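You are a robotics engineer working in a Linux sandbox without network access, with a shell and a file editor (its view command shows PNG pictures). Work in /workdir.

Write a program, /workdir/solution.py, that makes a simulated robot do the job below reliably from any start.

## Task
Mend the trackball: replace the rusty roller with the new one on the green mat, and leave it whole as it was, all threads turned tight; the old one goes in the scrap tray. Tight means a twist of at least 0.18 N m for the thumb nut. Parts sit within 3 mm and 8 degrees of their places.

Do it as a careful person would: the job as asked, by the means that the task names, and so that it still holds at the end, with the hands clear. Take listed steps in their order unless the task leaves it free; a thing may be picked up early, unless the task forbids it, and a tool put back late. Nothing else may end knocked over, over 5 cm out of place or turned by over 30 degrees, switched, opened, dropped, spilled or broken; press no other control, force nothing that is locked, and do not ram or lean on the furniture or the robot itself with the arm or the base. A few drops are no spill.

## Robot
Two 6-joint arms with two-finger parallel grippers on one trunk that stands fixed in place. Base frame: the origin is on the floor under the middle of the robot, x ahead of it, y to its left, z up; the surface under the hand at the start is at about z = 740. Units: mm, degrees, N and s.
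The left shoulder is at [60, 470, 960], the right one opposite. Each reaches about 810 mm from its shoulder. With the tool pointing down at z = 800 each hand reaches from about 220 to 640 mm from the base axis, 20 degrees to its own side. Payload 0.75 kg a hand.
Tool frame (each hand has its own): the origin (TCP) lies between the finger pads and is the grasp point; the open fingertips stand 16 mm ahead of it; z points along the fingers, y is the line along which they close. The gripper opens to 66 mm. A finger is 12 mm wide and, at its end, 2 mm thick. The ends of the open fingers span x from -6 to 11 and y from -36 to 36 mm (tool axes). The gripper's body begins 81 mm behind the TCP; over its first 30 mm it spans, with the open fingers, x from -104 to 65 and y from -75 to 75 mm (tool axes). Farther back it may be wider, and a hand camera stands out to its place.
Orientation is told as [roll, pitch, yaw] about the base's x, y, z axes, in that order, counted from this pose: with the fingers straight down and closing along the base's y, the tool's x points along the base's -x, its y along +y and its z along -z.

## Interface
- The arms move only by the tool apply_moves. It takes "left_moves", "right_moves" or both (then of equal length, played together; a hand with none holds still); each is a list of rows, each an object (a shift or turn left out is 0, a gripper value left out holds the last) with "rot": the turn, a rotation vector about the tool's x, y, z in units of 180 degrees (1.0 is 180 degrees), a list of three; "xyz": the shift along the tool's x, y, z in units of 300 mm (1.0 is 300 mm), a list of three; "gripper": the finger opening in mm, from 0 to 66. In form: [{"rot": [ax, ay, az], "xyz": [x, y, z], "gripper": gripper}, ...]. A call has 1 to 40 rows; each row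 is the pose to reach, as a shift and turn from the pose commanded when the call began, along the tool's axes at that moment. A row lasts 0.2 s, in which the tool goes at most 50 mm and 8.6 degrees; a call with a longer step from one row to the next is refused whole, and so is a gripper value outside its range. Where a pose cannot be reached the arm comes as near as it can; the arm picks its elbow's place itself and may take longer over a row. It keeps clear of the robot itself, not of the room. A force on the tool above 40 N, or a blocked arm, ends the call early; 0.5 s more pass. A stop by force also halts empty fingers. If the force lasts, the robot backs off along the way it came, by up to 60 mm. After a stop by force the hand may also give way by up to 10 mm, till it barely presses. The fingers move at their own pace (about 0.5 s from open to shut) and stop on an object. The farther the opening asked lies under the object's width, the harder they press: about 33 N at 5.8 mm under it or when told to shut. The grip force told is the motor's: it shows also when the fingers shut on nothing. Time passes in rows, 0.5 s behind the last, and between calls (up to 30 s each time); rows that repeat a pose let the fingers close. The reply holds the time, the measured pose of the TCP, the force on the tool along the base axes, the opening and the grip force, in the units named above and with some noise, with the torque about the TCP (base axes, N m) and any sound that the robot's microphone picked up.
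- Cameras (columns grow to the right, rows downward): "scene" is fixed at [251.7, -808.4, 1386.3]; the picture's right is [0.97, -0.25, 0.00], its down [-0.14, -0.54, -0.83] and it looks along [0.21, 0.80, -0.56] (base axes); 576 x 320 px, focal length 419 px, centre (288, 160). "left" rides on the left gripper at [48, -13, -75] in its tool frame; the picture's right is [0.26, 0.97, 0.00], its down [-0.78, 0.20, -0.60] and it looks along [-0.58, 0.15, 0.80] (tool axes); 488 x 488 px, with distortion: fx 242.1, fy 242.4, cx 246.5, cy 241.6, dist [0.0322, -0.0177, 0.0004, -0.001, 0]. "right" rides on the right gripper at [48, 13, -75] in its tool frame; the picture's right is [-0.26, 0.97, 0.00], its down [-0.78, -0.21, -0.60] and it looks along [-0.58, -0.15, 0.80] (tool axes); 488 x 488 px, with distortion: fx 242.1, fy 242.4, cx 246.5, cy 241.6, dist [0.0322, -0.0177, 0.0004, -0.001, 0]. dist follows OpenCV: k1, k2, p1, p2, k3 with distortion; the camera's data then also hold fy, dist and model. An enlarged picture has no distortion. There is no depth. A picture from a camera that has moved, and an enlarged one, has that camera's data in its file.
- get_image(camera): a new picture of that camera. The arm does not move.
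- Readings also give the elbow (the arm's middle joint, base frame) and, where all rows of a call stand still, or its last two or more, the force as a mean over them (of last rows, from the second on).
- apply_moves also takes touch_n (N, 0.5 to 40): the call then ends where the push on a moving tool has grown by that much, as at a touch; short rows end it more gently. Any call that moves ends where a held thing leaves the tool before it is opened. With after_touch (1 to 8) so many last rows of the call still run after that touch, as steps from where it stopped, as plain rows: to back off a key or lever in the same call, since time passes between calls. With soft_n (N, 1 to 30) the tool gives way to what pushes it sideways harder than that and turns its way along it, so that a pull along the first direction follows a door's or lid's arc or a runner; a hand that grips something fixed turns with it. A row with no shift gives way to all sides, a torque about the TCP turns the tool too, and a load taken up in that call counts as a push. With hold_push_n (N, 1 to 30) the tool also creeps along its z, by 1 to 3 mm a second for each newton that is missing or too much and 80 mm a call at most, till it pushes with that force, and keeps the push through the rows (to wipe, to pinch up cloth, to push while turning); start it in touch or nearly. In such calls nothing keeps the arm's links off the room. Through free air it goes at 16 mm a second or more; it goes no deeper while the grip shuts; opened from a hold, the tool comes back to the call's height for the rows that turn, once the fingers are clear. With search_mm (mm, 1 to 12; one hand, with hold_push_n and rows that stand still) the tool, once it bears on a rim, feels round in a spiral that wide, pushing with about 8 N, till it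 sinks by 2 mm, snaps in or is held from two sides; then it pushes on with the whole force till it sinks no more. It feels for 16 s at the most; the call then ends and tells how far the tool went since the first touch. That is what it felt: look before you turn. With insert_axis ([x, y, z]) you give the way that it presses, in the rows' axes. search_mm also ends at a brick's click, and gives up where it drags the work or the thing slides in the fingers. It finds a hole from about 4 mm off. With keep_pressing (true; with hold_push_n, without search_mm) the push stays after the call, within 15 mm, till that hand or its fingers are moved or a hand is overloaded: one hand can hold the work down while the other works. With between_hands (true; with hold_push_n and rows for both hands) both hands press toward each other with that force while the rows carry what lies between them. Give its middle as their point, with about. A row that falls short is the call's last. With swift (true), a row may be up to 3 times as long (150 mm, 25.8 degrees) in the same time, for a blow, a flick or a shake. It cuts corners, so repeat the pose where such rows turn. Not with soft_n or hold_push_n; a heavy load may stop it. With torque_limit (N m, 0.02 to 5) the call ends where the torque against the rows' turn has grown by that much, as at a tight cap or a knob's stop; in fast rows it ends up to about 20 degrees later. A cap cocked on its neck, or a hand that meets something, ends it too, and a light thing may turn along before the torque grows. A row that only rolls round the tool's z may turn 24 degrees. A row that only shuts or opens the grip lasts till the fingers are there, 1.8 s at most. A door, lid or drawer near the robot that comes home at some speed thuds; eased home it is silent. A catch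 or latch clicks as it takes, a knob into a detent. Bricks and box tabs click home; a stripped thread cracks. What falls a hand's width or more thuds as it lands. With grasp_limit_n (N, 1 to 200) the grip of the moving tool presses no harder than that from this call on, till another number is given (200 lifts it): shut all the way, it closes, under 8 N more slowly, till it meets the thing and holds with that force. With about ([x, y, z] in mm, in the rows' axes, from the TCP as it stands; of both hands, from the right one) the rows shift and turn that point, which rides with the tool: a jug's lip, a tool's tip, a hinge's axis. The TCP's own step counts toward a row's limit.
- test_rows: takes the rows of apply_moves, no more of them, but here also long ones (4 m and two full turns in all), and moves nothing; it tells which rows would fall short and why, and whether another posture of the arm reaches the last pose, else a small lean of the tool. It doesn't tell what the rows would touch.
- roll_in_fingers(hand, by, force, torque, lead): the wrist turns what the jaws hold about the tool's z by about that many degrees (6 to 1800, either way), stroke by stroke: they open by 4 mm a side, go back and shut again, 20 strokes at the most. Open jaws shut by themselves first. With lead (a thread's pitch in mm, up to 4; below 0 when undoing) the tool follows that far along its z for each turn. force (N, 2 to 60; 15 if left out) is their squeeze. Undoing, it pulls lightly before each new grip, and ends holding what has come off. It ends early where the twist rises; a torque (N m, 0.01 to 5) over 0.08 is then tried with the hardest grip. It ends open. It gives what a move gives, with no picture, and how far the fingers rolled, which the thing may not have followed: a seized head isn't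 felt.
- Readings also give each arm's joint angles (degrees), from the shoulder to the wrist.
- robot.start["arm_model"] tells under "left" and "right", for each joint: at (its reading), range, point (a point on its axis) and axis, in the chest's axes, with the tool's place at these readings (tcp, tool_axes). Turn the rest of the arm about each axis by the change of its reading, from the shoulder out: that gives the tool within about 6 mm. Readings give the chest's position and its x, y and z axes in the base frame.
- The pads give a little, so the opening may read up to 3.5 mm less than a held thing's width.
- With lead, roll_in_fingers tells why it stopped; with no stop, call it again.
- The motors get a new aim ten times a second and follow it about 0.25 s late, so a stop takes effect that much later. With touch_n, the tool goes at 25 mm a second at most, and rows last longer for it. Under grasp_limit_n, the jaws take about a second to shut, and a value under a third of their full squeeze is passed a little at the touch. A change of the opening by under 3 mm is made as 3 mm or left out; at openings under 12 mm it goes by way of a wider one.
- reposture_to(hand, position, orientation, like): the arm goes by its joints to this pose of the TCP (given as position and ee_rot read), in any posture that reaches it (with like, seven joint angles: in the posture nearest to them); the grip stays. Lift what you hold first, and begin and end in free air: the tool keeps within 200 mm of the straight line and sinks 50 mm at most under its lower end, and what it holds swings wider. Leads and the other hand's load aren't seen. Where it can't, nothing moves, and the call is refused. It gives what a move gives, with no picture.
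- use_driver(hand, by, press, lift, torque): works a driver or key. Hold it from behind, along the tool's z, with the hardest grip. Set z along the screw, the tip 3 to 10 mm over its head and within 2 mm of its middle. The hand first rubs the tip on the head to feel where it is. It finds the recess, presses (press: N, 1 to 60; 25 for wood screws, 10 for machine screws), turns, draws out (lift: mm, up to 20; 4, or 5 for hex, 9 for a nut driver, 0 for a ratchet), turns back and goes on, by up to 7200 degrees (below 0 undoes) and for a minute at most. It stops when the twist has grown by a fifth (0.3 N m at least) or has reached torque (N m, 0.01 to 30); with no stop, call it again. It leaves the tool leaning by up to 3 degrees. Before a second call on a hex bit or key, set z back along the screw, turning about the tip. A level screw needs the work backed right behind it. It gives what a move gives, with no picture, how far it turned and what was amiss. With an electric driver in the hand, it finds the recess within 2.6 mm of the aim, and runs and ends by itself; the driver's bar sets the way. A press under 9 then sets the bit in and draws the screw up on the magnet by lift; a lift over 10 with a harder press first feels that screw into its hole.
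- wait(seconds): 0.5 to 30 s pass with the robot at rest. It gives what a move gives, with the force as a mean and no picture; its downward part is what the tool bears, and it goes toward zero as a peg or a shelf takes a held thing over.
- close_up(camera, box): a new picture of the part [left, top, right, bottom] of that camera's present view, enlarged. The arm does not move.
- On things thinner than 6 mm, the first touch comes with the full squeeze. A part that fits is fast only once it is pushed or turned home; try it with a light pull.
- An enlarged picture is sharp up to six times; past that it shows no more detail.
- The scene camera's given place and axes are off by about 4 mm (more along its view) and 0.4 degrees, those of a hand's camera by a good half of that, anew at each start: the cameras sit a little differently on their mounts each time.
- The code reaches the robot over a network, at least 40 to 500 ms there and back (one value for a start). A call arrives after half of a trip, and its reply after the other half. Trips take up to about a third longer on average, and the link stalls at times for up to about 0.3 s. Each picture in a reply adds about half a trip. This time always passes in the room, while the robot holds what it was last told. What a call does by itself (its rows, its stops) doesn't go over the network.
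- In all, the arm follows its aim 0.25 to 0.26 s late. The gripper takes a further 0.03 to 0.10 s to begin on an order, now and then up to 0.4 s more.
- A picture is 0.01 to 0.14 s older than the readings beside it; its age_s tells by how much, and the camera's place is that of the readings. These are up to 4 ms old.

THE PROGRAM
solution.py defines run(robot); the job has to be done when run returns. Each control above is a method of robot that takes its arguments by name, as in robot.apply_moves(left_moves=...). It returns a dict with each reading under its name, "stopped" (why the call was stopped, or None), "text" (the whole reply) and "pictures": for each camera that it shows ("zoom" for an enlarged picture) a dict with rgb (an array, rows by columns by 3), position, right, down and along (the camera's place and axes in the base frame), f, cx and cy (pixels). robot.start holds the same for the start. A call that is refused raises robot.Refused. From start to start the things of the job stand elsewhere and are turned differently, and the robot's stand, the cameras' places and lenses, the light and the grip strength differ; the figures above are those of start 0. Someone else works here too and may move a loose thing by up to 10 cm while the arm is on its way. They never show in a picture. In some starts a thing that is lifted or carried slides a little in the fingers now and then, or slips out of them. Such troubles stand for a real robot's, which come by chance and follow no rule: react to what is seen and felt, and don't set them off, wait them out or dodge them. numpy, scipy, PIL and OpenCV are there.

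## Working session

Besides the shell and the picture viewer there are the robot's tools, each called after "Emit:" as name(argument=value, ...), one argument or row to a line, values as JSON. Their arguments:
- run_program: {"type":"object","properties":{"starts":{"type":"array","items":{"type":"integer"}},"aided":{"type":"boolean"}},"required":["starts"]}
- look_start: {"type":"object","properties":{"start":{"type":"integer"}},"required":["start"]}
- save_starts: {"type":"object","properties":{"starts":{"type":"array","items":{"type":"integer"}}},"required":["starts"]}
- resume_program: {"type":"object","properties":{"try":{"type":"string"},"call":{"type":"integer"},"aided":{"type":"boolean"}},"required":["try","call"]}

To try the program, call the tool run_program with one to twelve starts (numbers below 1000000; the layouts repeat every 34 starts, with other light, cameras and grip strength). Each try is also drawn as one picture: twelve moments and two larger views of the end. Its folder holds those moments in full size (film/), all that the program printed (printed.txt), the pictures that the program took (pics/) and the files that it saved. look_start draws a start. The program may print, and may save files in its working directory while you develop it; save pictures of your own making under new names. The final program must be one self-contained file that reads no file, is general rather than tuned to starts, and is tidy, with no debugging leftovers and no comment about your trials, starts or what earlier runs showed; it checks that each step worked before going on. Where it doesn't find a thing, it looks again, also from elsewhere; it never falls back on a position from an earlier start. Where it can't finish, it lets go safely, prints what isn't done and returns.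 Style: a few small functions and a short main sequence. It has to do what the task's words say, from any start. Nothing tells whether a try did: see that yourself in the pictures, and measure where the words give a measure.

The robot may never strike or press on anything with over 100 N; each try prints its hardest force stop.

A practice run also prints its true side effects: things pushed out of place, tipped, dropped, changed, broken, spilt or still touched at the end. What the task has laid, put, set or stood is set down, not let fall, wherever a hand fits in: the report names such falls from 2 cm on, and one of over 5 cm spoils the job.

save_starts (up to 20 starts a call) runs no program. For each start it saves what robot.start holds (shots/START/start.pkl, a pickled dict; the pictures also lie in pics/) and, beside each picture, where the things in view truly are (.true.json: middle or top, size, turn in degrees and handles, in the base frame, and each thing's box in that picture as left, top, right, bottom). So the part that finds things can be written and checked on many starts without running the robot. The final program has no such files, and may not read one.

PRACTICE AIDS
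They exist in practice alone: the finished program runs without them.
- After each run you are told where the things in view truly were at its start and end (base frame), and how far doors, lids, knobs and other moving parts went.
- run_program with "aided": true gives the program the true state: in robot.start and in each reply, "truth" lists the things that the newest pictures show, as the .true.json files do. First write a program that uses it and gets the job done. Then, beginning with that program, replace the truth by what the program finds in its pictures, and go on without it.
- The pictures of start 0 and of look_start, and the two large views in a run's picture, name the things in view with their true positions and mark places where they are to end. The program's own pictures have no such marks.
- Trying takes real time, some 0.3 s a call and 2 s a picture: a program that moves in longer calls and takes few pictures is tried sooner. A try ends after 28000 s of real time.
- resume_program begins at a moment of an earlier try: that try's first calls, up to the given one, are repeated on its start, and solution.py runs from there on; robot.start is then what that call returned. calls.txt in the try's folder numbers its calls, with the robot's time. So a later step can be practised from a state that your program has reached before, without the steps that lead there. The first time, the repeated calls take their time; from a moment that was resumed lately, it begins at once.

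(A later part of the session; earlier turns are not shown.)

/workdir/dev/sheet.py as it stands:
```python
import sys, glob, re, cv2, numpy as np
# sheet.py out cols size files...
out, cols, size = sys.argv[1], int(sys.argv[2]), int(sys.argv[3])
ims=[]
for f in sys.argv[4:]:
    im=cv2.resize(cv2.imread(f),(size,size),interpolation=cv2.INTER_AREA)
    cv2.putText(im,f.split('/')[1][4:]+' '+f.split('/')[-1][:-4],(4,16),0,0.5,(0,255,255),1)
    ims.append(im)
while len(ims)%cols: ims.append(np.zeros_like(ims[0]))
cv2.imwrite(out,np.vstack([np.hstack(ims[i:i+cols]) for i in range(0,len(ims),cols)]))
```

View /workdir/view/s129.png

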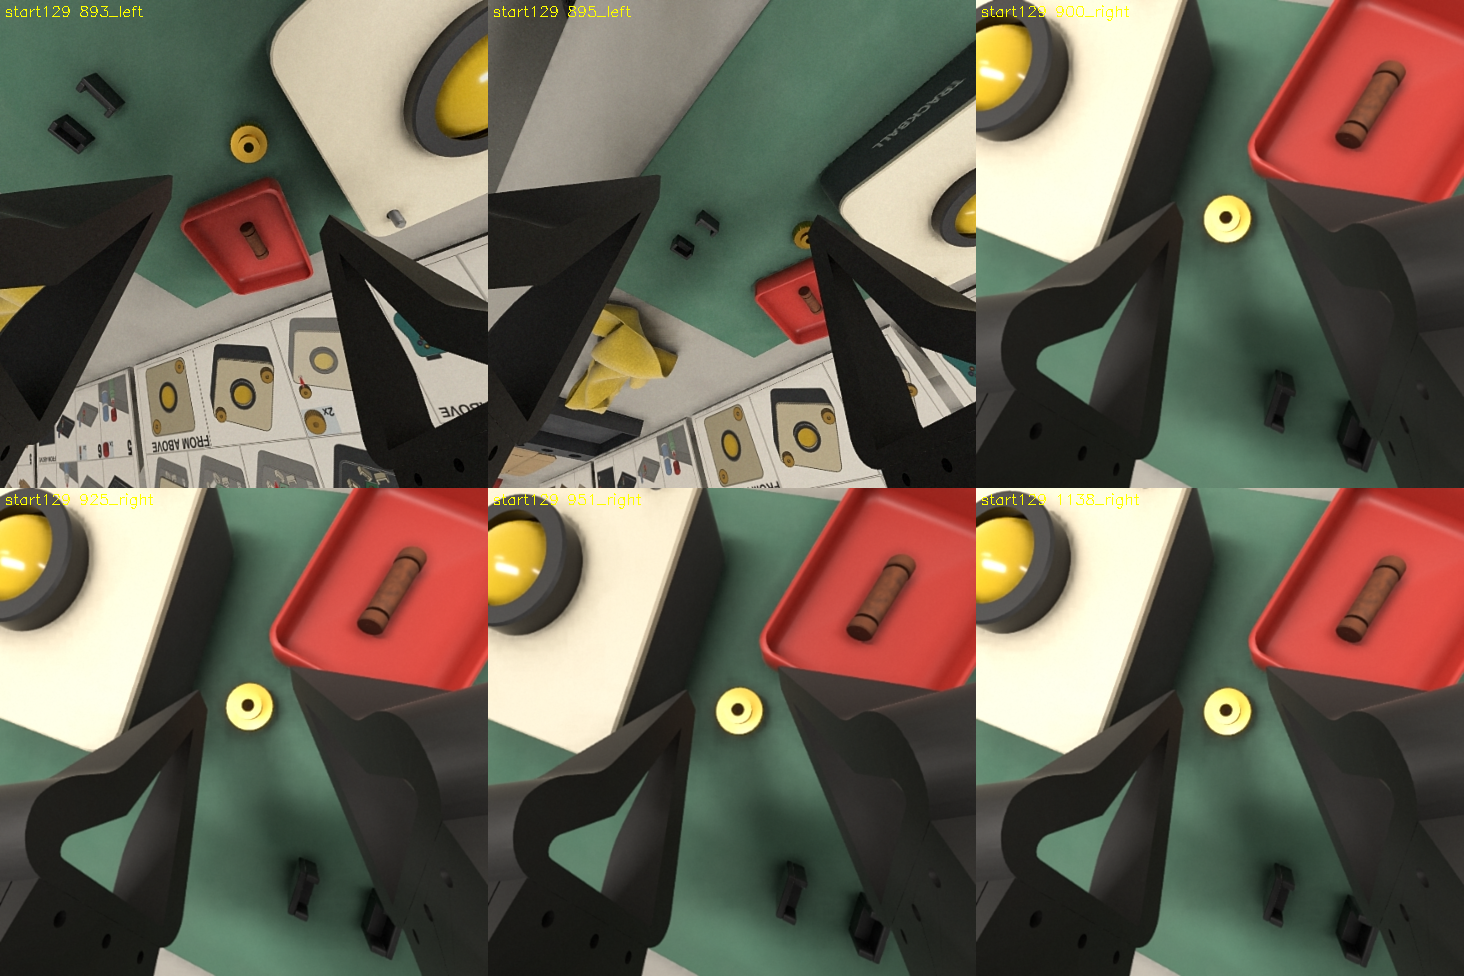

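View /workdir/view/s118.png

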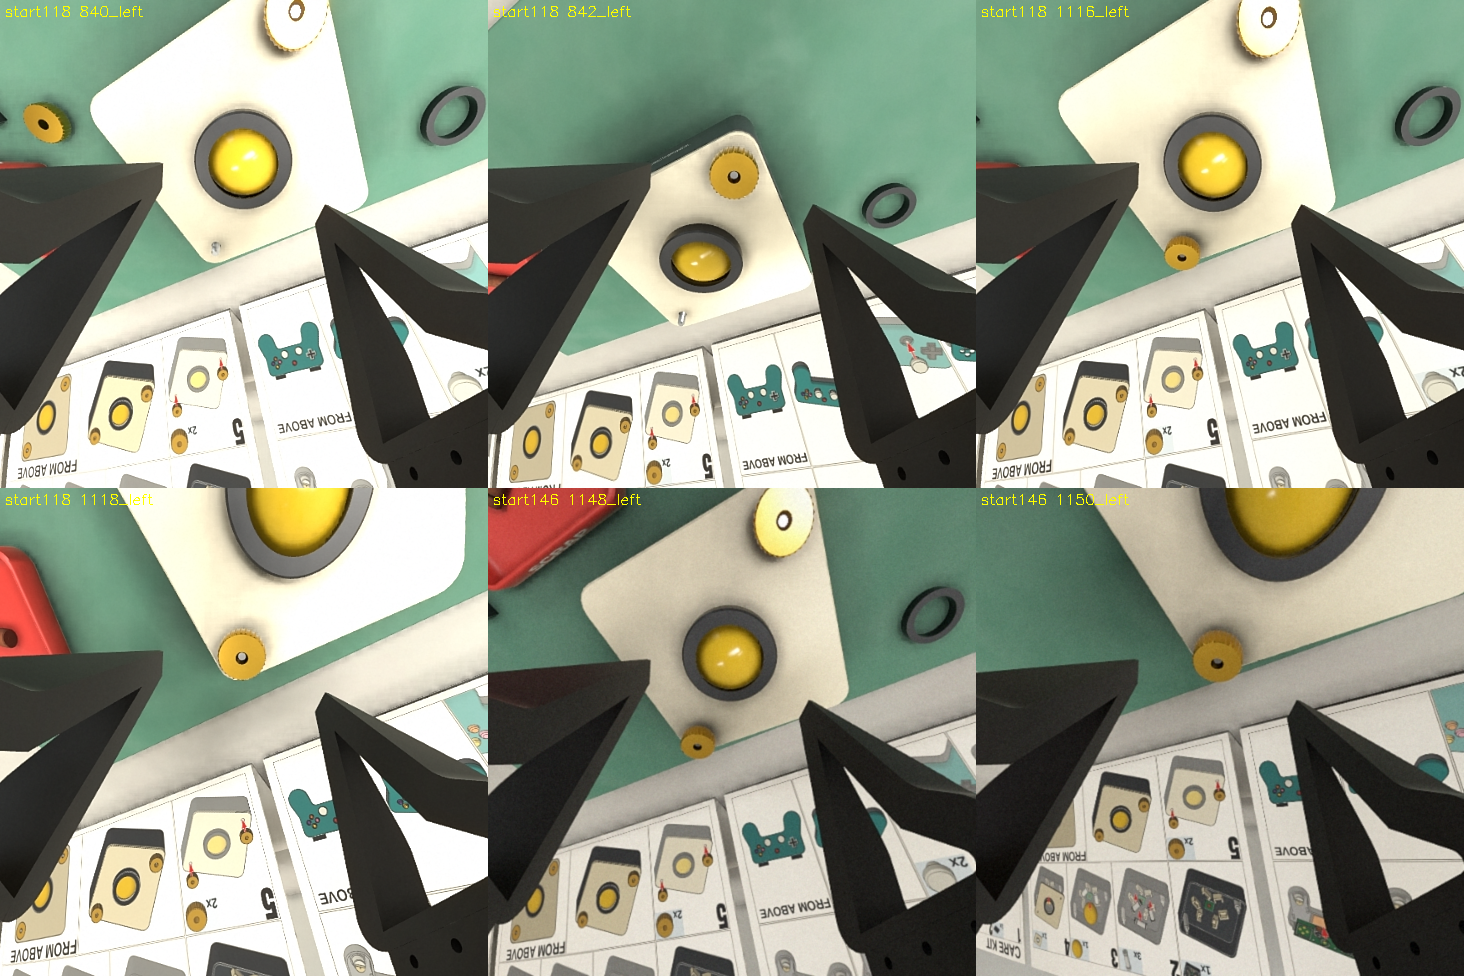

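```bash
cd /workdir; Q=runs/041_start146/pics; python3 dev/sheet.py view/s146.png 3 400 $Q/881_left.png $Q/884_right.png $Q/891_left.png; cat src/25_kinds.py src/30_picture.py; cat runs/041_start129/pics/900_right.json; ls dev
```

```text
# ---------------------------------------------------------------- what the things are like

TABLE_HEIGHT = 740.0
MAT_HALF, MAT_THICKNESS = (135, 290), 6.5
MAT = [Solid(slab(*MAT_HALF, [(0.1, -MAT_THICKNESS), (0.1, 0)]), 6, green, pale)]
TIP, FINGER_LENGTH = 16.3, 97
FINGER_END = np.array([(-1.88, 32.94, TIP), (8.18, 32.94, TIP), (8.18, 35.04, TIP),
                       (-13.6, 36.06, -17.4), (15.12, 48.73, -17.4)])
FINGERS = [Solid(FINGER_END * (-1, side, -1), 1, black, lambda c: c.max(-1) > 80) for side in (1, -1)]


def finger_spots(opening):
    """Spots on the edges of each finger, in the frame of the fingertips."""
    spots = np.array([(x + x_slope * up, opening / 2 + y + y_slope * up, -up) for up in range(0, FINGER_LENGTH, 6)
                      for x, x_slope in ((-2, -0.35), (3, 0), (8.2, 0.21)) for y, y_slope in ((0, 0.06), (2.1, 0.41))])
    return np.array([spots, spots * (1, -1, 1)])


PALM = np.array([(x, y, -FINGER_LENGTH) for x in (-104, -20, 65) for y in (-75, 0, 75)])
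LEAFLET_FOOT, LEAFLET_SLOPE = 205, 0.7
RIM, PLATE, THREAD = 47, 3.5, 6
STUDS = [(-48, 48), (48, -48)]
SLOT = flat(26.3, 0, 15.7, 90)

# A thing's origin is the middle of its underside. It is found by its marks, which are colour tests at spots,
# tried in steps of cell mm and turn degrees; least is the rating that counts as found. It looks the same
# after a turn by period. The edges of its solids give its exact pose.
Looks = namedtuple("Looks", "marks cell turn period least solids")
# The fingers aim at a height on its axis, with their tips at one of the lows. They may be turned round it
# by any of the yaws, lean by up to sway towards either finger, and by up to pitch across that.
Grip = namedtuple("Grip", "height lows opening width yaws sway pitch", defaults=(range(0, 360, 15), 0, 30))
# Blocks are rounded boxes (middle, half size, rounding) for the hand to avoid. The first grip is the usual one.
# A deck (half size, height) is a face that other things may lie on. Let go when tipped, it topples towards upright.
Kind = namedtuple("Kind", "looks radius blocks grips deck tipped", defaults=(None, None, None))

CASE = Kind(
    Looks([(dark, oblong(60, 60, RIM)), (dark, oblong(52, 52, 5)), (other_than(dark), oblong(70, 70, RIM))],
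          3, 5, 90, 0.5,
          [Solid(slab(65, 65, [(12, 2), (12, RIM)]), 3, other_than(green), green),
           Solid(slab(62, 62, [(9, RIM)]), 4, dark, other_than(green)),
           Solid(slab(9.75, 9.75, [(0.1, 11.8)]), 1.5, green, dark)]),
    87,
    [((63.5 * x, 63.5 * y, 23.5), (65 - 63.5 * abs(x), 65 - 63.5 * abs(y), 23.5), 0)
     for x, y in ((1, 0), (-1, 0), (0, 1), (0, -1))]
    + [((*stud, 0), (0, 0, top - radius), radius) for stud in STUDS for radius, top in ((6, RIM), (3, 61.5))],
    deck=((62, 62), 8))
COVER = Kind(
    Looks([(dark, circle(24.5, 12.5, 4)), (dip, lathe([(42, PLATE), (24.5, 12.5), (48, PLATE)], count=12)),
           (pale, oblong(60, 60, PLATE)), (other_than(pale), oblong(71, 71, PLATE))], 3, 5, 90, 0.35,
          [Solid(slab(65, 65, [(12, 1.4), (12, 2.7), (11.2, PLATE)]), 3, pale, lambda c: green(c) | (c.max(-1) < 110)),
           Solid(lathe([(28.6, PLATE), (28.6, 11.7)]), 2, dark, pale)]),
    87, [((0, 0, PLATE / 2), (65, 65, PLATE / 2), 0), ((0, 0, 0), (17, 17, 0), 12.5)],
    [Grip(8, [5], 66, 56)], ((65, 65), PLATE))
NUT = Kind(
    Looks([(gold, circle(9, 14, 8)), (gap_in_gold, lathe([(6, 14), (1.5, 14), (-6, 14)], count=6)),
           (other_than(gold), circle(21, 9))], 1.5, 360, 360, 0.5,
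          [Solid(lathe([(12.2, 14)]), 1, gold, anything), Solid(lathe([(3.2, 14)]), 0.5, anything, gold)]),
    13, [((0, 0, 7), (6, 6, 1), 6)], [Grip(9, [3.5], 38, 24.3, range(0, 360, 10))])
NUT_OVERTURNED = Kind(
    NUT.looks._replace(solids=[Solid(lathe([(12.2, 10)]), 1, gold, anything), NUT.looks.solids[1]]),
    13, NUT.blocks, [Grip(5, [1.5], 38, 24.3, pitch=48)],
    tipped=pose(UP * 13.5, rot((0, 80, 0))) @ pose(UP * -5))
NUT_ON_EDGE = Kind(
    Looks([(gold, oblong(2.5, 6, 23)), (other_than(gold), oblong(14, 20, 12))], 1.5, 15, 360, 0.6,
          [Solid(lathe(profile) @ rot((0, -90, 0)) + UP * 12.2, 1, yellowish, other_than(gold))
           for profile in ([(12.2, -5), (12.2, 5)], [(6.8, 5), (6.8, 9)])]),
    13, [((0, 0, 12.2), (0, 0, 0), 12.2)], [Grip(12.2, [2, 5], 38, 24.3, (0, 180), sway=20, pitch=48)],
    tipped=pose(UP * 11.5, rot((0, 68, 0))) @ pose(UP * -12.2))
BALL = Kind(
    Looks([(gold, circle(20, 25.4)), (other_than(gold), circle(33, 25.4))], 3, 360, 360, 0.55,
          [Solid(lathe([(25.4 * np.sin(a), 25.4 + 25.4 * np.cos(a)) for a in np.linspace(0.1, 3, 24)], count=48),
                 2, gold, other_than(gold))]),
    25.4, [((0, 0, 25.4), (0, 0, 0), 25.4)], [Grip(25.4, [18], 66, 49.5)])
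RING = Kind(
    Looks([(dark, circle(16.5, 9)), (green, circle(3, 4.5, 4)), (green, circle(28, 4.5))], 1.5, 360, 360, 0.65,
          [Solid(lathe([(18.9, 0), (18.9, 9)]), 2, dark, green)]),
    19, [((0, 0, 0), (10, 10, 0), 9)])
CRADLE = Kind(
    Looks([(dark, lathe([(3, 8)], x, count=2)) for x in (-18, 18)]
          + [(green, lathe([(3, 8)], 0, y, 2)) for y in (-16, 16)] + [(green, oblong(33, 21, 8))], 3, 15, 180, 0.6,
          [Solid(slab(4.2, 10, [(0.1, 0), (0.1, 14.5)]) + (x, 0, 0), 1.5, dark, green) for x in (-18, 18)]),
    25, [((x, 0, 7.5), (4.2, 10, 7.5), 0) for x in (-18, 18)])
TRAY = Kind(
    Looks([(red, circle(30, 12, 8)), (red, oblong(50, 37, 22)), (other_than(red), oblong(63, 50, 22))],
          3, 6, 180, 0.5, []),
    68,
    [((53.5 * x, 41 * y, 11), (55 - 53.5 * abs(x), 42.5 - 41 * abs(y), 11), 0)
     for x, y in ((1, 0), (-1, 0), (0, 1), (0, -1))],
    deck=((52, 39.5), 4.5))
BANDS = [(dip, arcs(6.3, (x - 2.6, x, x + 2.6), *spread)) for spread in ((20, 2), (70, 9)) for x in (-13.8, 13.8)]
BAND_ENDS = [(other_than(dip), arcs(14, (x - 2.6, x, x + 2.6), 70, 2)) for x in (-13.8, 13.8)]
STEEL_ROLLER = Kind(
    Looks(BANDS + [(grey, arcs(3, (x,), 40, 2)) for x in (0, -9, 9)] + BAND_ENDS, 1, 10, 180, 0.2, []),
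    20, [((0, 0, 6.5), (14, 0, 0), 6.5)],
    [Grip(6.5, [2, 4], 24, 11, (0, 180), sway=20), Grip(6.5, [2], 50, 37, (90, 270))])
RUSTY_ROLLER = STEEL_ROLLER._replace(
    looks=Looks([(brown, arcs(3, (x,), 40, 2)) for x in (0, -9, 9)] + BANDS[2:], 1, 10, 180, 0.2, []))
BEARINGS = Kind(None, 25, [((x, 0, 4.5), (4, 9.75, 4.5), 0) for x in (-18.4, 18.4)])


# ---------------------------------------------------------------- pictures

Fit = namedtuple("Fit", "pose information pull hits")


def outline(solid, eye):
    """Points along a convex solid's outline as seen from an eye above it, and their tangents."""
    shadow = (solid.corners[:, :2] - eye[:2]) / np.maximum(eye[2] - solid.corners[:, 2:], 1)
    ring = solid.corners[cv2.convexHull(shadow.astype(np.float32), returnPoints=False)[:, 0]]
    sides = np.roll(ring, -1, 0) - ring
    starts = np.r_[0, np.cumsum(norm(sides, axis=1))]
    along = np.arange(0, starts[-1], solid.spacing)
    side = np.searchsorted(starts, along, "right") - 1
    tangents = sides[side] / norm(sides[side], axis=1, keepdims=True)
    return ring[side] + tangents * (along - starts[side])[:, None], tangents


class Picture:
    """A camera's picture. told is the camera's pose as read, camera the best estimate of it."""

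    def __init__(self, data):
        self.rgb = balanced(data["rgb"].astype(np.float32))
        self.focal = np.array([data["f"], data.get("fy", data["f"])])
        self.centre = np.array([data["cx"], data["cy"]]) - 0.5
        self.dist = np.array(data.get("dist", np.zeros(5)), float)
        axes = Rotation.from_matrix(np.array([data["right"], data["down"], data["along"]]).T)
        self.told = self.camera = pose(data["position"], axes.as_matrix())
        self.clear = np.pad(np.ones(np.subtract(self.rgb.shape[:2], 10), np.uint8), 5)

    def pixels(self, points, camera=None):
        local = apply(inv(self.camera if camera is None else camera), points)
        x, y = (np.clip(local[..., i] / np.maximum(local[..., 2], 1), -1.25, 1.25) for i in (0, 1))
        k1, k2, p1, p2, k3 = self.dist
        r = x * x + y * y
        swell = 1 + r * (k1 + r * (k2 + r * k3))
        bent = [x * swell + 2 * p1 * x * y + p2 * (r + 2 * x * x), y * swell + p1 * (r + 2 * y * y) + 2 * p2 * x * y]
        return np.stack(bent, -1) * self.focal + self.centre

    def blank(self, points):
        """Leave the part of the picture that these points span out of account."""
        hull = cv2.convexHull(self.pixels(points).astype(np.int32))
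        cv2.fillConvexPoly(self.clear, hull, 0)
        cv2.polylines(self.clear, [hull], True, 0, 5)

    def shows(self, pixels):
        columns, rows = (np.clip(pixels[..., i].astype(int), 0, self.clear.shape[1 - i] - 1) for i in (0, 1))
        return self.clear[rows, columns] > 0

    def shown(self, solid, at):
        """How many points of the outline of a solid at a pose are in view."""
        points = outline(solid, (inv(at) @ self.camera)[:3, 3])[0]
        return self.shows(self.pixels(apply(at, points))).sum()

    def colours(self, pixels):
        pixels = pixels.astype(np.float32)
        return cv2.remap(self.rgb, pixels[..., 0], pixels[..., 1], cv2.INTER_LINEAR)

    def edges(self, solid, camera, reach):
        """Outline points with a fitting edge within reach pixels, those edges and their normals."""
        points, tangents = outline(solid, camera[:3, 3])
        pixels = self.pixels(points, camera)
        along = self.pixels(points + 0.1 * tangents, camera) - pixels
        along /= norm(along, axis=1, keepdims=True) + 1e-12
        normals = np.c_[-along[:, 1], along[:, 0]]
        offsets = np.arange(-reach - 3, reach + 3.1, 0.5)
        line = pixels[:, None] + normals[:, None] * offsets[:, None]
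        colours = sum(self.colours(line + along[:, None] * k) for k in (-1, 0, 1)) / 3
        light = (colours / 255) ** 2.2
        rise = norm(gaussian_filter1d(light, 1.5, axis=1, order=1), axis=2)
        grain = np.maximum(0.012 * norm(light[:, 6:-6], axis=2), 0.002)
        before, here, after = rise[:, 5:-7], rise[:, 6:-6], rise[:, 7:-5]
        fitting = solid.inside(colours[:, :-12]) & solid.outside(colours[:, 12:]) & self.shows(line[:, 6:-6])
        fitting &= (here >= before) & (here > after) & (here > grain)
        best = np.arange(len(points)), np.argmax(here * fitting, 1)
        fine = 0.25 * (before - after)[best] / np.minimum((before - 2 * here + after)[best], -1e-9)
        found = pixels + normals * (offsets[best[1] + 6] + fine)[:, None]
        keep = fitting[best]
        return points[keep], found[keep], normals[keep]

    def fit(self, solids, camera_at, spread, reaches):
        """Find the step, of prior covariance spread, for which camera_at(step) sees the solids' edges."""
        step, prior = np.zeros(6), inv(spread)
        for reach in reaches:
            parts = [self.edges(solid, camera_at(step), reach) for solid in solids]
            points, found, normals = (np.concatenate(part) for part in zip(*parts))
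            scale = reach / 6
            for _ in range(3):
                miss, *moved = (((self.pixels(points, camera_at(step + d)) - found) * normals).sum(1)
                                for d in np.vstack([np.zeros(6), 1e-3 * np.eye(6)]))
                slopes = (np.array(moved) - miss) / 1e-3
                weighted = slopes / (scale ** 2 + miss ** 2) / 3
                information, pull = weighted @ slopes.T, -weighted @ miss
                change = np.linalg.solve(information + prior, pull - prior @ step)
                step = step + change
        return Fit(step, information, pull - information @ change, np.exp(-miss ** 2).sum())

    def fit_camera(self, solids, guess, spread, reaches):
        fit = self.fit(solids, lambda step: nudge(guess, step), spread, reaches)
        return fit._replace(pose=nudge(guess, fit.pose))

    def fit_thing(self, solids, guess, slack, reaches):
        """The pose of a thing, which may differ from guess by about slack along and about its own axes."""
        fit = self.fit(solids, lambda step: inv(guess @ nudge(np.eye(4), step)) @ self.camera,
                       np.diag(np.square(slack)) + 1e-6 * np.eye(6), reaches)
        return fit._replace(pose=guess @ nudge(np.eye(4), fit.pose))

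    def rate(self, marks, places, axes):
        """How well, from 0 to 1, the marks of a thing with these axes show at each place."""
        rating = np.ones(len(places))
        for test, spots in marks:
            live = np.flatnonzero(rating > 0.08)
            for first in range(0, len(live), 4000):
                some = live[first:first + 4000]
                pixels = self.pixels(places[some, None] + spots @ axes.T)
                results = test(self.colours(pixels))
                shown = self.shows(pixels).reshape(len(some), -1, results.shape[1]).all(1)
                rating[some] *= (results * shown).mean(1) / (0.2 + 0.8 * shown.mean(1))
        return rating * (rating > 0.08)


def match(pictures, marks, places, turns):
    """The best mean rating of the marks among the places and the turned axes, and the pose that has it."""
    ratings = np.mean([[picture.rate(marks, places, axes) for axes in turns] for picture in pictures], 0)
    turn, place = np.unravel_index(ratings.argmax(), ratings.shape)
    alike = (ratings[turn] >= 0.97 * ratings.max()) & (norm(places - places[place], axis=1) < 15)
    return ratings.max(), pose(places[alike].mean(0), turns[turn])


{"position": [405.5, -37.5, 882.5], "right": [0.3524, -0.9258, -0.1366], "down": [-0.9349, -0.3415, -0.0972], "along": [0.0434, 0.162, -0.9858], "f": 242.1, "cx": 246.5, "cy": 241.6, "fy": 242.4, "dist": [0.0322, -0.0177, 0.0004, -0.001, 0], "model": "radial", "age_s": 0.098}ba.py
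base0.py
blob.py
build.sh
c.py
devtools.py
e1.py
e10.py
e11.py
e12.py
e13.py
e14.py
e15.py
e16.py
e2.py
e3.py
e4.py
e40.py
e5.py
e6.py
e7.py
e8.py
e9.py
embed.sh
exp_base.py
kin.py
lib.py
lint.py
m.py
mont.py
ord.py
path.py
plot.py
sheet.py
show.py
sub.py
t1.py
t10.py
t11.py
t12.py
t13.py
t14.py
t15.py
t16.py
t17.py
t18.py
t19.py
t2.py
t20.py
t21.py
t22.py
t23.py
t24.py
t25.py
t26.py
t27.py
t28.py
t29.py
t3.py
t30.py
t31.py
t32.py
t33.py
t34.py
t35.py
t36.py
t37.py
t38.py
t39.py
t4.py
t40.py
t41.py
t42.py
t43.py
t44.py
t45.py
t46.py
t47.py
t48.py
t49.py
t5.py
t50.py
t51.py
t52.py
t53.py
t54.py
t55.py
t56.py
t57.py
t58.py
t59.py
t6.py
t60.py
t61.py
t62.py
t63.py
t64.py
t65.py
t7.py
t70.py
t71.py
t72.py
t73.py
t74.py
t75.py
t76.py
t77.py
t78.py
t79.py
t8.py
t80.py
t81.py
t82.py
t9.py
vis0.py
vt.py
z.py
```

View /workdir/view/s146.png

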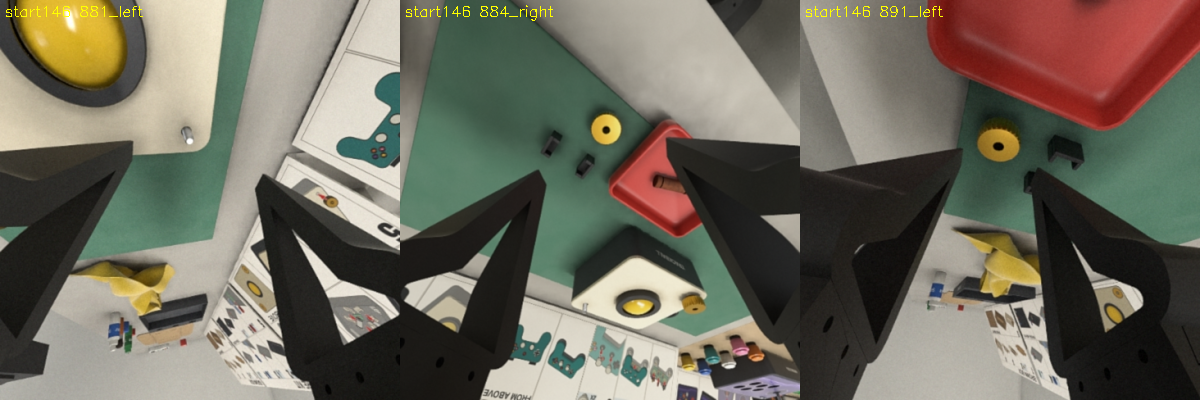

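```bash
cd /workdir; cat src/40_arm.py; cat dev/devtools.py; cat dev/build.sh
```

```text
# ---------------------------------------------------------------- arms

JOINTS = [0, 1, 3, 4, 5, 6]
SHOULDER, WRIST, ROLL = 1, 4, 5
ARM_LENGTH, WRIST_REACH, WRIST_LENGTH = 606, 595, 199.7
TIPS = pose((0, 0, TIP))
CAMERA_PLACE = {"left": (47.55, -12.56), "right": (47.55, 12.56)}


class Model:
    """An arm's geometry, and its errors as learnt from pictures.

    The errors are, six each: joint offsets, joint sag, joint gains, camera mount and robot base.
    """

    SPREAD = np.r_[[3] * 6, [0.7] * 6, [0.2] * 6, [3] * 3, [0.3] * 3, 20, 20, 5, 0.2, 0.2, 3]
    SCATTER = np.diag(np.square([0.2] * 3 + [0.04] * 3))

    def __init__(self, start, side, base):
        data, chest = start["arm_model"][side], np.array(start["chest position"])
        self.home, self.limits = np.array(data["at"])[JOINTS], np.array(data["range"])[JOINTS]
        self.pivots, axes = np.array(data["point"])[JOINTS] + chest, np.array(data["axis"])[JOINTS]
        self.axes = axes / norm(axes, axis=1, keepdims=True)
        self.tool = pose(data["tcp"] + chest, rot(rotvec(np.transpose(data["tool_axes"]))))
        told = Picture(start["pictures"][side]).told
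        self.mount = inv(self.tool) @ told
        self.mount[:2, 3] = CAMERA_PLACE[side]
        self.told_shift = self.tool @ self.mount @ inv(told)
        self.base, self.errors, self.trim = base, np.zeros(30), np.zeros(6)
        self.covariance = np.diag(self.SPREAD ** 2)
        self.sightings = []

    def chain(self, joints):
        """The TCP, joint axes and pivots of the faultless arm, in the robot's base frame."""
        frame, axes, pivots = np.eye(4), [], []
        for axis, pivot, angle in zip(self.axes, self.pivots, joints - self.home):
            axes.append(frame[:3, :3] @ axis)
            pivots.append(apply(frame, pivot))
            turn = rot(axis * angle)
            frame = frame @ pose(pivot - turn @ pivot, turn)
        return frame @ self.tool, np.array(axes), np.array(pivots)

    def features(self, joints):
        """How much each joint truly turns for a unit of its offset, its sag and its gain."""
        tcp, axes, pivots = self.chain(joints)
        levers = np.cross(axes, tcp[:3, 3] - pivots)[:, 2] / 500
        return np.hstack([np.eye(6), np.diag(levers), np.diag(np.sin(np.radians(joints - self.home)))])

    def true_base(self):
        return nudge(np.eye(4), self.errors[24:]) @ self.base

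    def true_mount(self):
        return nudge(self.mount, self.errors[18:24])

    def true_chain(self, joints):
        """The TCP, joint axes and pivots where they truly are, in the mat frame."""
        tcp, axes, pivots = self.chain(joints + self.features(joints) @ self.errors[:18])
        base = self.true_base()
        return nudge(base @ tcp, self.trim), axes @ base[:3, :3].T, apply(base, pivots)

    def camera(self, joints):
        """The camera's pose and its slopes by the errors; without joints, on a hand that points down."""
        slopes = np.zeros((6, 30))
        tcp, axes, pivots = (pose(axes=DOWN), None, None) if joints is None else self.true_chain(joints)
        camera = tcp @ self.true_mount()
        slopes[:, 18:24] = np.kron(np.eye(2), tcp[:3, :3])
        if joints is not None:
            slopes[:, :18] = twists(axes, pivots, camera[:3, 3]) @ self.features(joints)
            slopes[:, 24:] = free_twists(pose(self.errors[24:27]), camera[:3, 3])
        return camera, slopes

    def sight(self, picture, solids, joints):
        """Fit the camera to solids of known place, within what the model allows."""
        guess, slopes = self.camera(joints)
        spread = slopes @ self.covariance @ slopes.T + 4 * self.SCATTER
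        doubt = np.sqrt(np.diag(spread)) @ [1, 1, 1, 3, 3, 3]
        return picture.fit_camera(solids, guess, spread, [r for r in (50, 35, 24, 16, 10) if r < doubt] + [6, 3, 2])

    def learn(self, joints, fit):
        """Refit the errors to all sightings; what is left of the newest one becomes the trim."""
        soften = inv(np.eye(6) + fit.information @ self.SCATTER)
        self.sightings.append((joints, fit.pose, soften @ fit.information, soften @ fit.pull))
        self.trim = np.zeros(6)
        for _ in range(6):
            system, wanted = np.diag(self.SPREAD ** -2), -self.errors / self.SPREAD ** 2
            for seen_at, seen, information, pull in self.sightings:
                camera, slopes = self.camera(seen_at)
                left_over = information @ gap(seen, camera) + pull
                system += slopes.T @ information @ slopes
                wanted += slopes.T @ left_over
            self.covariance = inv(system)
            change = self.covariance @ wanted
            self.errors = self.errors + change
            if norm(change) < 0.3:
                break
        if joints is not None:
            trim = self.SCATTER @ (left_over - information @ slopes @ change)
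            self.trim = free_twists(pose(camera[:3, 3]), self.true_chain(joints)[0][:3, 3]) @ trim


def solve(chain, goal, joints):
    """Joint angles near the given ones at which chain puts the TCP at goal."""
    for _ in range(40):
        tcp, axes, pivots = chain(joints)
        change = np.linalg.lstsq(twists(axes, pivots, tcp[:3, 3]), gap(goal, tcp), rcond=None)[0]
        largest = np.abs(change).max()
        joints = joints + change * min(1, 15 / (largest + 1e-9))
        if largest < 0.01:
            return joints
    raise Trouble("a place is out of reach")


class Arm:
    """One arm, moved in the mat frame by where its fingertips truly are."""

    def __init__(self, robot, side, base):
        self.robot, self.side, self.sign = robot, side, 1 if side == "left" else -1
        self.model = Model(robot.start, side, base)
        self.read(robot.start)
        self.order = None
        self.rest = downward(apply(base, (330, self.sign * 400, 1000)), 0)

    def read(self, reply):
        self.width = reply[self.side + "_width"]
        axes = Rotation.from_euler("xyz", reply[self.side + "_ee_rot"], degrees=True).as_matrix() @ DOWN
        self.twist = -axes[:, 2] @ reply[self.side + "_moment"]
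        rough = np.array(reply[self.side + "_joint angles"])[JOINTS]
        tcp, *frame = self.model.chain(rough)
        weights = np.array([0.5] * 3 + [1] * 3)
        system = np.vstack([twists(*frame, tcp[:3, 3]) * weights[:, None], np.eye(6)])
        miss = gap(pose(reply[self.side + "_position"], axes), tcp) * weights
        self.joints = rough + np.linalg.lstsq(system, np.r_[miss, np.zeros(6)], rcond=None)[0]

    @property
    def hand(self):
        """The tool frame, moved forward to the fingertips."""
        return self.model.true_chain(self.joints)[0] @ TIPS

    @property
    def shoulder(self):
        return self.model.true_chain(self.joints)[2][SHOULDER]

    def posture(self, hands):
        """For each hand pose, the wrist's distance from the shoulder and about how far it is bent and rolled."""
        x, y, z, place = hands[:, :3].transpose(2, 0, 1)
        out = place - z * (WRIST_LENGTH + TIP) - self.shoulder
        stretch = norm(out, axis=1)
        droop = np.arccos(np.minimum(stretch / ARM_LENGTH, 1)) - np.arcsin(out[:, 2] / stretch)
        forearm = np.c_[out[:, :2] * (np.cos(droop) / norm(out[:, :2], axis=1))[:, None], -np.sin(droop)]
        along_x, along_y, along_z = ((forearm * axis).sum(1) for axis in (x, y, z))
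        return stretch, np.degrees(np.arccos(along_z)), heading((-along_x, -along_y))

    def clears_stand(self, hands):
        """Whether the gripper's body stays clear of the robot's stand in each hand pose."""
        return (hands[:, :3, 3] - hands[:, :3, 2] * FINGER_LENGTH - self.shoulder) @ self.model.base[:3, 0] > 198

    def within_reach(self, hand):
        """That hand pose, leant towards the shoulder as far as it takes to reach it."""
        out = hand[:3, 3] - self.shoulder
        leant = np.array([nudge(hand, np.r_[0, 0, 0, np.cross(out, UP) / norm(out[:2]) * a]) for a in range(50)])
        fits = self.posture(leant)[0] <= WRIST_REACH + 2
        if not fits.any():
            raise Trouble("a place is out of reach")
        return leant[fits.argmax()]

    def look(self, learn=True):
        """Take a picture; with learn, improve the model from the mat's edges in it."""
        picture = Picture(self.robot.get_image(camera=self.side)["pictures"][self.side])
        model = self.model
        self.joints = solve(model.chain, model.told_shift @ picture.told @ inv(model.mount), self.joints)
        picture.camera = model.camera(self.joints)[0]
        for finger in finger_spots(self.width):
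            picture.blank(apply(self.hand, finger))
        if learn:
            fit = model.sight(picture, MAT, self.joints)
            if fit.hits > 15:
                model.learn(self.joints, fit)
        picture.camera = model.camera(self.joints)[0]
        return picture

    def slack(self, joints, sense):
        """How far the order must lead the joints to lower (1), hold (0) or raise (-1) the shoulder."""
        pivots = self.model.chain(joints)[2]
        lever = norm((pivots[WRIST] - pivots[SHOULDER])[:2]) / 510
        return np.eye(6)[SHOULDER] * lever * (1.15 * sense - 1.55)

    def anchor(self):
        """Order the present pose outright, so that it is known exactly what the motors aim at."""
        order = self.joints + self.slack(self.joints, 0)
        tcp = self.model.chain(order)[0]
        angles = Rotation.from_matrix(tcp[:3, :3] @ DOWN).as_euler("xyz", degrees=True)
        with suppress(self.robot.Refused):
            self.read(self.robot.reposture_to(hand=self.side, like=np.insert(order, 2, 0).tolist(),
                                              position=tcp[:3, 3].tolist(), orientation=angles.tolist()))
            self.order = order

    def held_order(self):
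        """The joint angles that the motors aim at; a stop leaves them unknown."""
        if self.order is None:
            self.order = self.joints + self.slack(self.joints, 0)
            self.anchor()
        return self.order

    def play(self, rows, order):
        try:
            reply = self.robot.apply_moves(**{self.side + "_moves": rows})
        except self.robot.Refused as refusal:
            raise Trouble(f"a move was refused: {refusal}") from refusal
        self.read(reply)
        self.order = None if reply["stopped"] else order
        if reply["stopped"]:
            raise Trouble(f"the {self.side} arm was stopped: {reply['stopped']}")

    def send(self, orders, opening=None):
        """Play joint orders, in as many rows as the steps between them need."""
        path = [self.held_order()]
        for order in orders:
            step = gap(self.model.chain(order)[0], self.model.chain(path[-1])[0])
            path += list(np.linspace(path[-1], order, int(max(norm(step[:3]) / 45, norm(step[3:]) / 8)) + 2)[1:])
        for first in range(0, len(path) - 1, 40):
            origin, *tcps = (self.model.chain(order)[0] for order in path[first:first + 41])
            rows = [{"xyz": (step[:3, 3] / 300).tolist(), "rot": (rotvec(step[:3, :3]) / 180).tolist()}
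                    for step in inv(origin) @ tcps]
            if opening is not None:
                rows[0]["gripper"] = float(opening)
            self.play(rows, path[first + len(rows)])

    def roll(self, *steps):
        """Play steps (turn, opening): roll the hand anticlockwise as seen from above, then set the fingers."""
        rows, angle = [], 0.0
        for turn, opening in steps:
            if turn:
                angles = np.linspace(angle, angle + turn, int(abs(turn) / 23) + 2)[1:]
                rows += [{"rot": [0, 0, -a / 180]} for a in [*angles, angles[-1]]]
            angle += turn
            if opening is not None:
                rows.append({"rot": [0, 0, -angle / 180], "gripper": float(opening)})
        self.play(rows, self.held_order() + np.eye(6)[ROLL] * self.sign * angle)

    def grip(self, opening):
        self.roll((0, opening))

    def move(self, hand, pace=25, opening=None):
        """Take the fingertips straight to a pose, pace mm a row."""
        start, goal = self.hand, self.within_reach(hand)
        swing = Rotation.align_vectors([goal[:3, 2]], [start[:3, 2]])[0].as_rotvec(degrees=True)
        step = np.r_[goal[:3, 3] - start[:3, 3], swing]
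        path, orders, sense = [self.joints], [], 0
        for share in np.linspace(0, 1, int(max(norm(step[:3]) / pace, norm(swing) / 4)) + 2)[1:]:
            path.append(solve(self.model.true_chain, nudge(start, step * share) @ inv(TIPS), path[-1]))
        path = np.array(path)
        last = wrap(path[-1, ROLL] - self.sign * heading((inv(nudge(start, step)) @ goal)[:, 0]))
        path[:, ROLL] = np.linspace(self.joints[ROLL], np.clip(last, -168, 168), len(path))
        for joints, ahead in zip(path, path[1:]):
            sense = np.clip(sense + (ahead - joints)[SHOULDER] / 0.1, -1, 1)
            orders.append(ahead + self.slack(ahead, sense))
        self.send(orders + [orders[-1], ahead + self.slack(ahead, 0.3 * sense)], opening)

    def settle(self, hand, sideways=0.7, upright=1.2, tries=20):
        """Coax the sticking joints, a few mm a call, until the fingertips are at a pose.

        Late tries ask for less. Where none gets there, the arm stops pushing.
        """
        weights, costs = np.array([3, 3, 0.8, 1.2, 1.2, 2]), np.diag([3, 2, 1, 1, 1, 0.5])
        aim = self.joints[SHOULDER]
        for done in range(tries):
            order, miss = self.held_order(), gap(hand, self.hand)
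            worst = max(norm(miss[:2]) / sideways, abs(miss[2]) / upright, np.abs(miss[3:]).max() / (0.6 + sideways))
            if worst < max(done / 8, 1):
                return
            miss[2] = np.clip(miss[2], -4, 4)
            slopes = twists(*self.model.true_chain(self.joints)[1:], self.hand[:3, 3])
            change = np.linalg.lstsq(np.vstack([slopes * weights[:, None], costs]),
                                     np.r_[miss * weights, np.zeros(6)], rcond=None)[0]
            lead, unmet = change[SHOULDER], np.clip(aim - self.joints[SHOULDER], -1.5, 1.5)
            if abs(miss[2]) < 0.7 * upright and abs(lead) < upright / 14:
                lead = 0
            elif lead * unmet > 0:
                lead += 0.8 * unmet
            order = self.joints + np.clip(order - self.joints, -1.2, 1.2) + 0.8 * change
            order[SHOULDER] = aim = self.joints[SHOULDER] + lead
            self.send([order + self.slack(order, np.sign(lead))] * 2 + [order + self.slack(order, 0)])
        self.send([self.joints + self.slack(self.joints, 0)])




import pickle, os, sys, copy, time as _time, traceback
np.set_printoptions(precision=1, suppress=True, linewidth=200)
KINDS={k:v for k,v in list(globals().items()) if isinstance(v,Kind)}
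def kname(kind): return [k for k,v in KINDS.items() if v is kind][0]
def _freeze(b):
    return dict(arms=[({**a.model.__dict__,'sightings':list(a.model.sightings)},{x:y for x,y in a.__dict__.items() if x not in('robot','model','reply')}) for a in b.arms],
        arm=b.arms.index(b.arm),things=[{**t.__dict__,'kind':kname(t.kind),'kinds':[kname(k) for k in t.kinds]} for t in b.things],
        held=b.things.index(b.held) if b.held else None,rest={k:(tuple(v) if isinstance(v,Grip) else v) for k,v in b.__dict__.items() if k not in('arms','arm','things','held')})
class Spy:
    def __init__(s, robot):
        s.r=robot; s.start=robot.start; s.Refused=robot.Refused; s.log=[]; s.n=0; s.bench=None; s.snaps={}; s.memo={}
    def snap(s):
        if s.bench: s.snaps[s.n]=(_freeze(s.bench),copy.deepcopy(s.memo))
    def __getattr__(s, name):
        def call(**kw):
            s.snap()
            r=getattr(s.r,name)(**kw); s.n+=1; s.log.append((name,kw,r))
            odd=[l for l in r.get('text','').split('\n') if name!='get_image' and not l.startswith(('left','right','chest','time','stops so far'))]
            if odd: note('   !',s.n,odd)
            return r
        return call
    def dump(s):
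        s.snap(); pickle.dump((s.start,[(n,k,{**r,'pictures':0}) for n,k,r in s.log]),open('log.pkl','wb')); pickle.dump(s.snaps,open('snaps.pkl','wb'))
    def truth(s,*words):
        for name,kw,r in s.log[::-1]:
            if r.get('truth'):
                t=r['truth']; t=t if isinstance(t,list) else [e for v in t.values() if isinstance(v,list) for e in v]
                return [(e['name'],e['centre'],e['yaw'],e['tilt']) for e in t if 'tilt' in e and any(w in e['name'] for w in words)]
    def resume(s,run,call):
        snaps=pickle.load(open(f'/workdir/runs/{run}/snaps.pkl','rb')); z,s.memo=snaps[call]; s.n=call
        s.snaps={k:v for k,v in snaps.items() if k<call}
        b=Bench.__new__(Bench); b.__dict__.update(z['rest']); b.arms=[]; b.things=[]; b.grip=Grip(*b.grip) if getattr(b,'grip',0) else None
        for m,d in z['arms']:
            a=Arm.__new__(Arm); a.__dict__.update(d); a.robot=s; a.model=Model.__new__(Model); a.model.__dict__.update(m); b.arms.append(a)
            if a.side+'_position' in s.start: a.read(s.start)
        for d in z['things']:
            t=Thing(d['name'],[KINDS[k] for k in d.get('kinds',[d['kind']])],d['pose']); t.kind=KINDS[d['kind']]; b.things.append(t)
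        b.arm=b.arms[z['arm']]; b.held=None if z['held'] is None else b.things[z['held']]; s.bench=b
        return b
_bench_init=Bench.__init__
def _spy_init(b,robot): _bench_init(b,robot); robot.bench=b
Bench.__init__=_spy_init
_arm_look=Arm.look
SHOTS=[]; PATH=[]; SPY=[None]
def _spy_look(a,*r,**k):
    t=a.hand; p=_arm_look(a,*r,**k); d=a.robot.log[-1][2]['pictures'][a.side]
    SHOTS.append((a.robot.n,a.side,{a.side:{**d,'rgb':None}},p.camera,a.hand,a.width,a.joints.copy(),a.robot.truth(''))); cv2.imwrite(f'look_{a.robot.n:04d}.png',p.rgb[...,::-1].clip(0,255).astype(np.uint8))
    for n,c,*_ in SHOTS[-1][-1] or []:
        if n=='green mat': a.robot.memo['o']=np.r_[c[:2],746.5]
    j=gap(a.hand,t)[:3]
    if norm(j)>1.2: note('   jump',a.robot.n,j)
    return p
Arm.look=_spy_look
_arm_read=Arm.read
def _spy_read(a,r):
    a.reply=r; _arm_read(a,r); PATH.append((a.robot.n,a.side,a.hand,a.joints,a.width,a.twist,r[a.side+'_wrist_force']))
Arm.read=_spy_read
NOTES=open('notes.txt','w',buffering=1)
def note(*a): print(*a,file=NOTES)
def ps(T): return np.r_[T[:3,3],rotvec(T[:3,:3])]
def eul(T): return np.r_[T[:3,3],Rotation.from_matrix(T[:3,:3]).as_euler('zyx',degrees=True)[::-1]]
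_measure=Thing.measure
def _true(t):
    s=SPY[0]; T=[(np.array(c)-s.memo.get('o',0),y,ti) for n,c,y,ti in s.truth(t.name.split()[-1].replace('ball','yellow ball')) or []]
    return 'true %s %s %s'%min(T,key=lambda e:norm(e[0]-t.pose[:3,3])) if T else ''
def _spy_measure(t,picture,*a,**k):
    ok=_measure(t,picture,*a,**k)
    if t is not SPY[0].bench.held: note('  meas',SPY[0].n,t.name,eul(t.pose)[[0,1,2,5]] if ok else 'none',_true(t))
    return ok
Thing.measure=_spy_measure
_see=Bench.see
def _spy_see(b,picture,t,**k):
    ok=_see(b,picture,t,**k); note('  see',SPY[0].n,t.name,kname(t.kind) if len(t.kinds)>1 else '',eul(t.pose)[[0,1,2,5] if t.pose[2,2]>.9995 else slice(6)] if ok else 'NOT FOUND',_true(t))
    return ok
Bench.see=_spy_see
_pin=Thing.triangulate
def _spy_pin(t,pictures,guesses):
    r=[locate_sloping(pictures,t.kind,g) for g in guesses]; ok=_pin(t,pictures,guesses)
    note('  tri',SPY[0].n,t.name,*['%.2f z%.1f s%.0f;'%(m,a[2,3],57*a[2,0]) for m,a in r],'->',eul(t.pose),_true(t))
    return ok
Thing.triangulate=_spy_pin
_settle=Arm.settle
def _spy_settle(a,hand,*r,**k):
    n=a.robot.n; ok=_settle(a,hand,*r,**k)
    if a.robot.n-n>11: note('  settle',n,'+%d'%(a.robot.n-n),r,gap(a.hand,hand))
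    return ok
Arm.settle=_spy_settle
def _wrap(name):
    f=globals()[name]
    def g(*a,**k):
        if name not in('check_hold','wind','plan','let_go','seated'): note(name,SPY[0].n,*[x.name for x in a if isinstance(x,Thing)],SPY[0].bench.arm.side[0])
        try: r=f(*a,**k)
        except Trouble as e:
            if not hasattr(e,'told'): e.told=1; note('TROUBLE',SPY[0].n,e)
            raise
        if name=='plan': note('  ->',r[0].arm.side,'cost %.1f save %.1f'%(r[0].cost,r[1]),eul(r[0].grasp@pose(axes=DOWN)))
        if name=='wind': note('  ',name,SPY[0].n,'%.2f'%r)
        if name=='check_hold': b=a[0]; note('  hold',SPY[0].n,r,eul(b.grasp@pose(axes=DOWN)),'at',(b.arm.hand@inv(b.grasp))[:3,3],_true(b.held))
        if name=='take': note('  width',a[0].arm.width,'grasp',eul(a[0].grasp@pose(axes=DOWN)))
        return r
    globals()[name]=g
for _n in 'plan surround take set_down let_go seated bring put_aside take_off spin screw_on stand_upright free_hand wind check_hold'.split():
    if _n in globals(): _wrap(_n)
def state(a,tag=''):
    r=a.reply; T=a.hand
    note(tag,'#',a.robot.n,'tip',eul(T@pose(axes=DOWN)),'w',a.width,'g',r[a.side+'_grasp_force'],'F',r[a.side+'_wrist_force'],'tw %.2f'%a.twist)
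_run=globals().get('run')
def run(robot):
    spy=SPY[0]=Spy(robot); t0=_time.process_time()
    try: (globals().get('experiment') or _run)(spy)
    except Exception as e: traceback.print_exc(file=NOTES); print('EXC',repr(e)[:100])
    note('END',spy.n,'cpu %d'%(_time.process_time()-t0),'looks',len(SHOTS))
    spy.dump(); pickle.dump(SHOTS,open('shots.pkl','wb')); pickle.dump(PATH,open('path.pkl','wb'))
#!/bin/bash
# build.sh [extra files...] -> solution.py ; also dev/lib.py
cd /workdir; cat src/[0-9]*.py > dev/lib.py; cat dev/lib.py "$@" > solution.py; python3 -c "import ast;ast.parse(open('solution.py').read())"
```

Emit:
save_starts(
  starts=[129],
)

```text
shots/129: start.pkl, pics/000_scene.true.json, pics/000_right.true.json, pics/000_left.true.json
```

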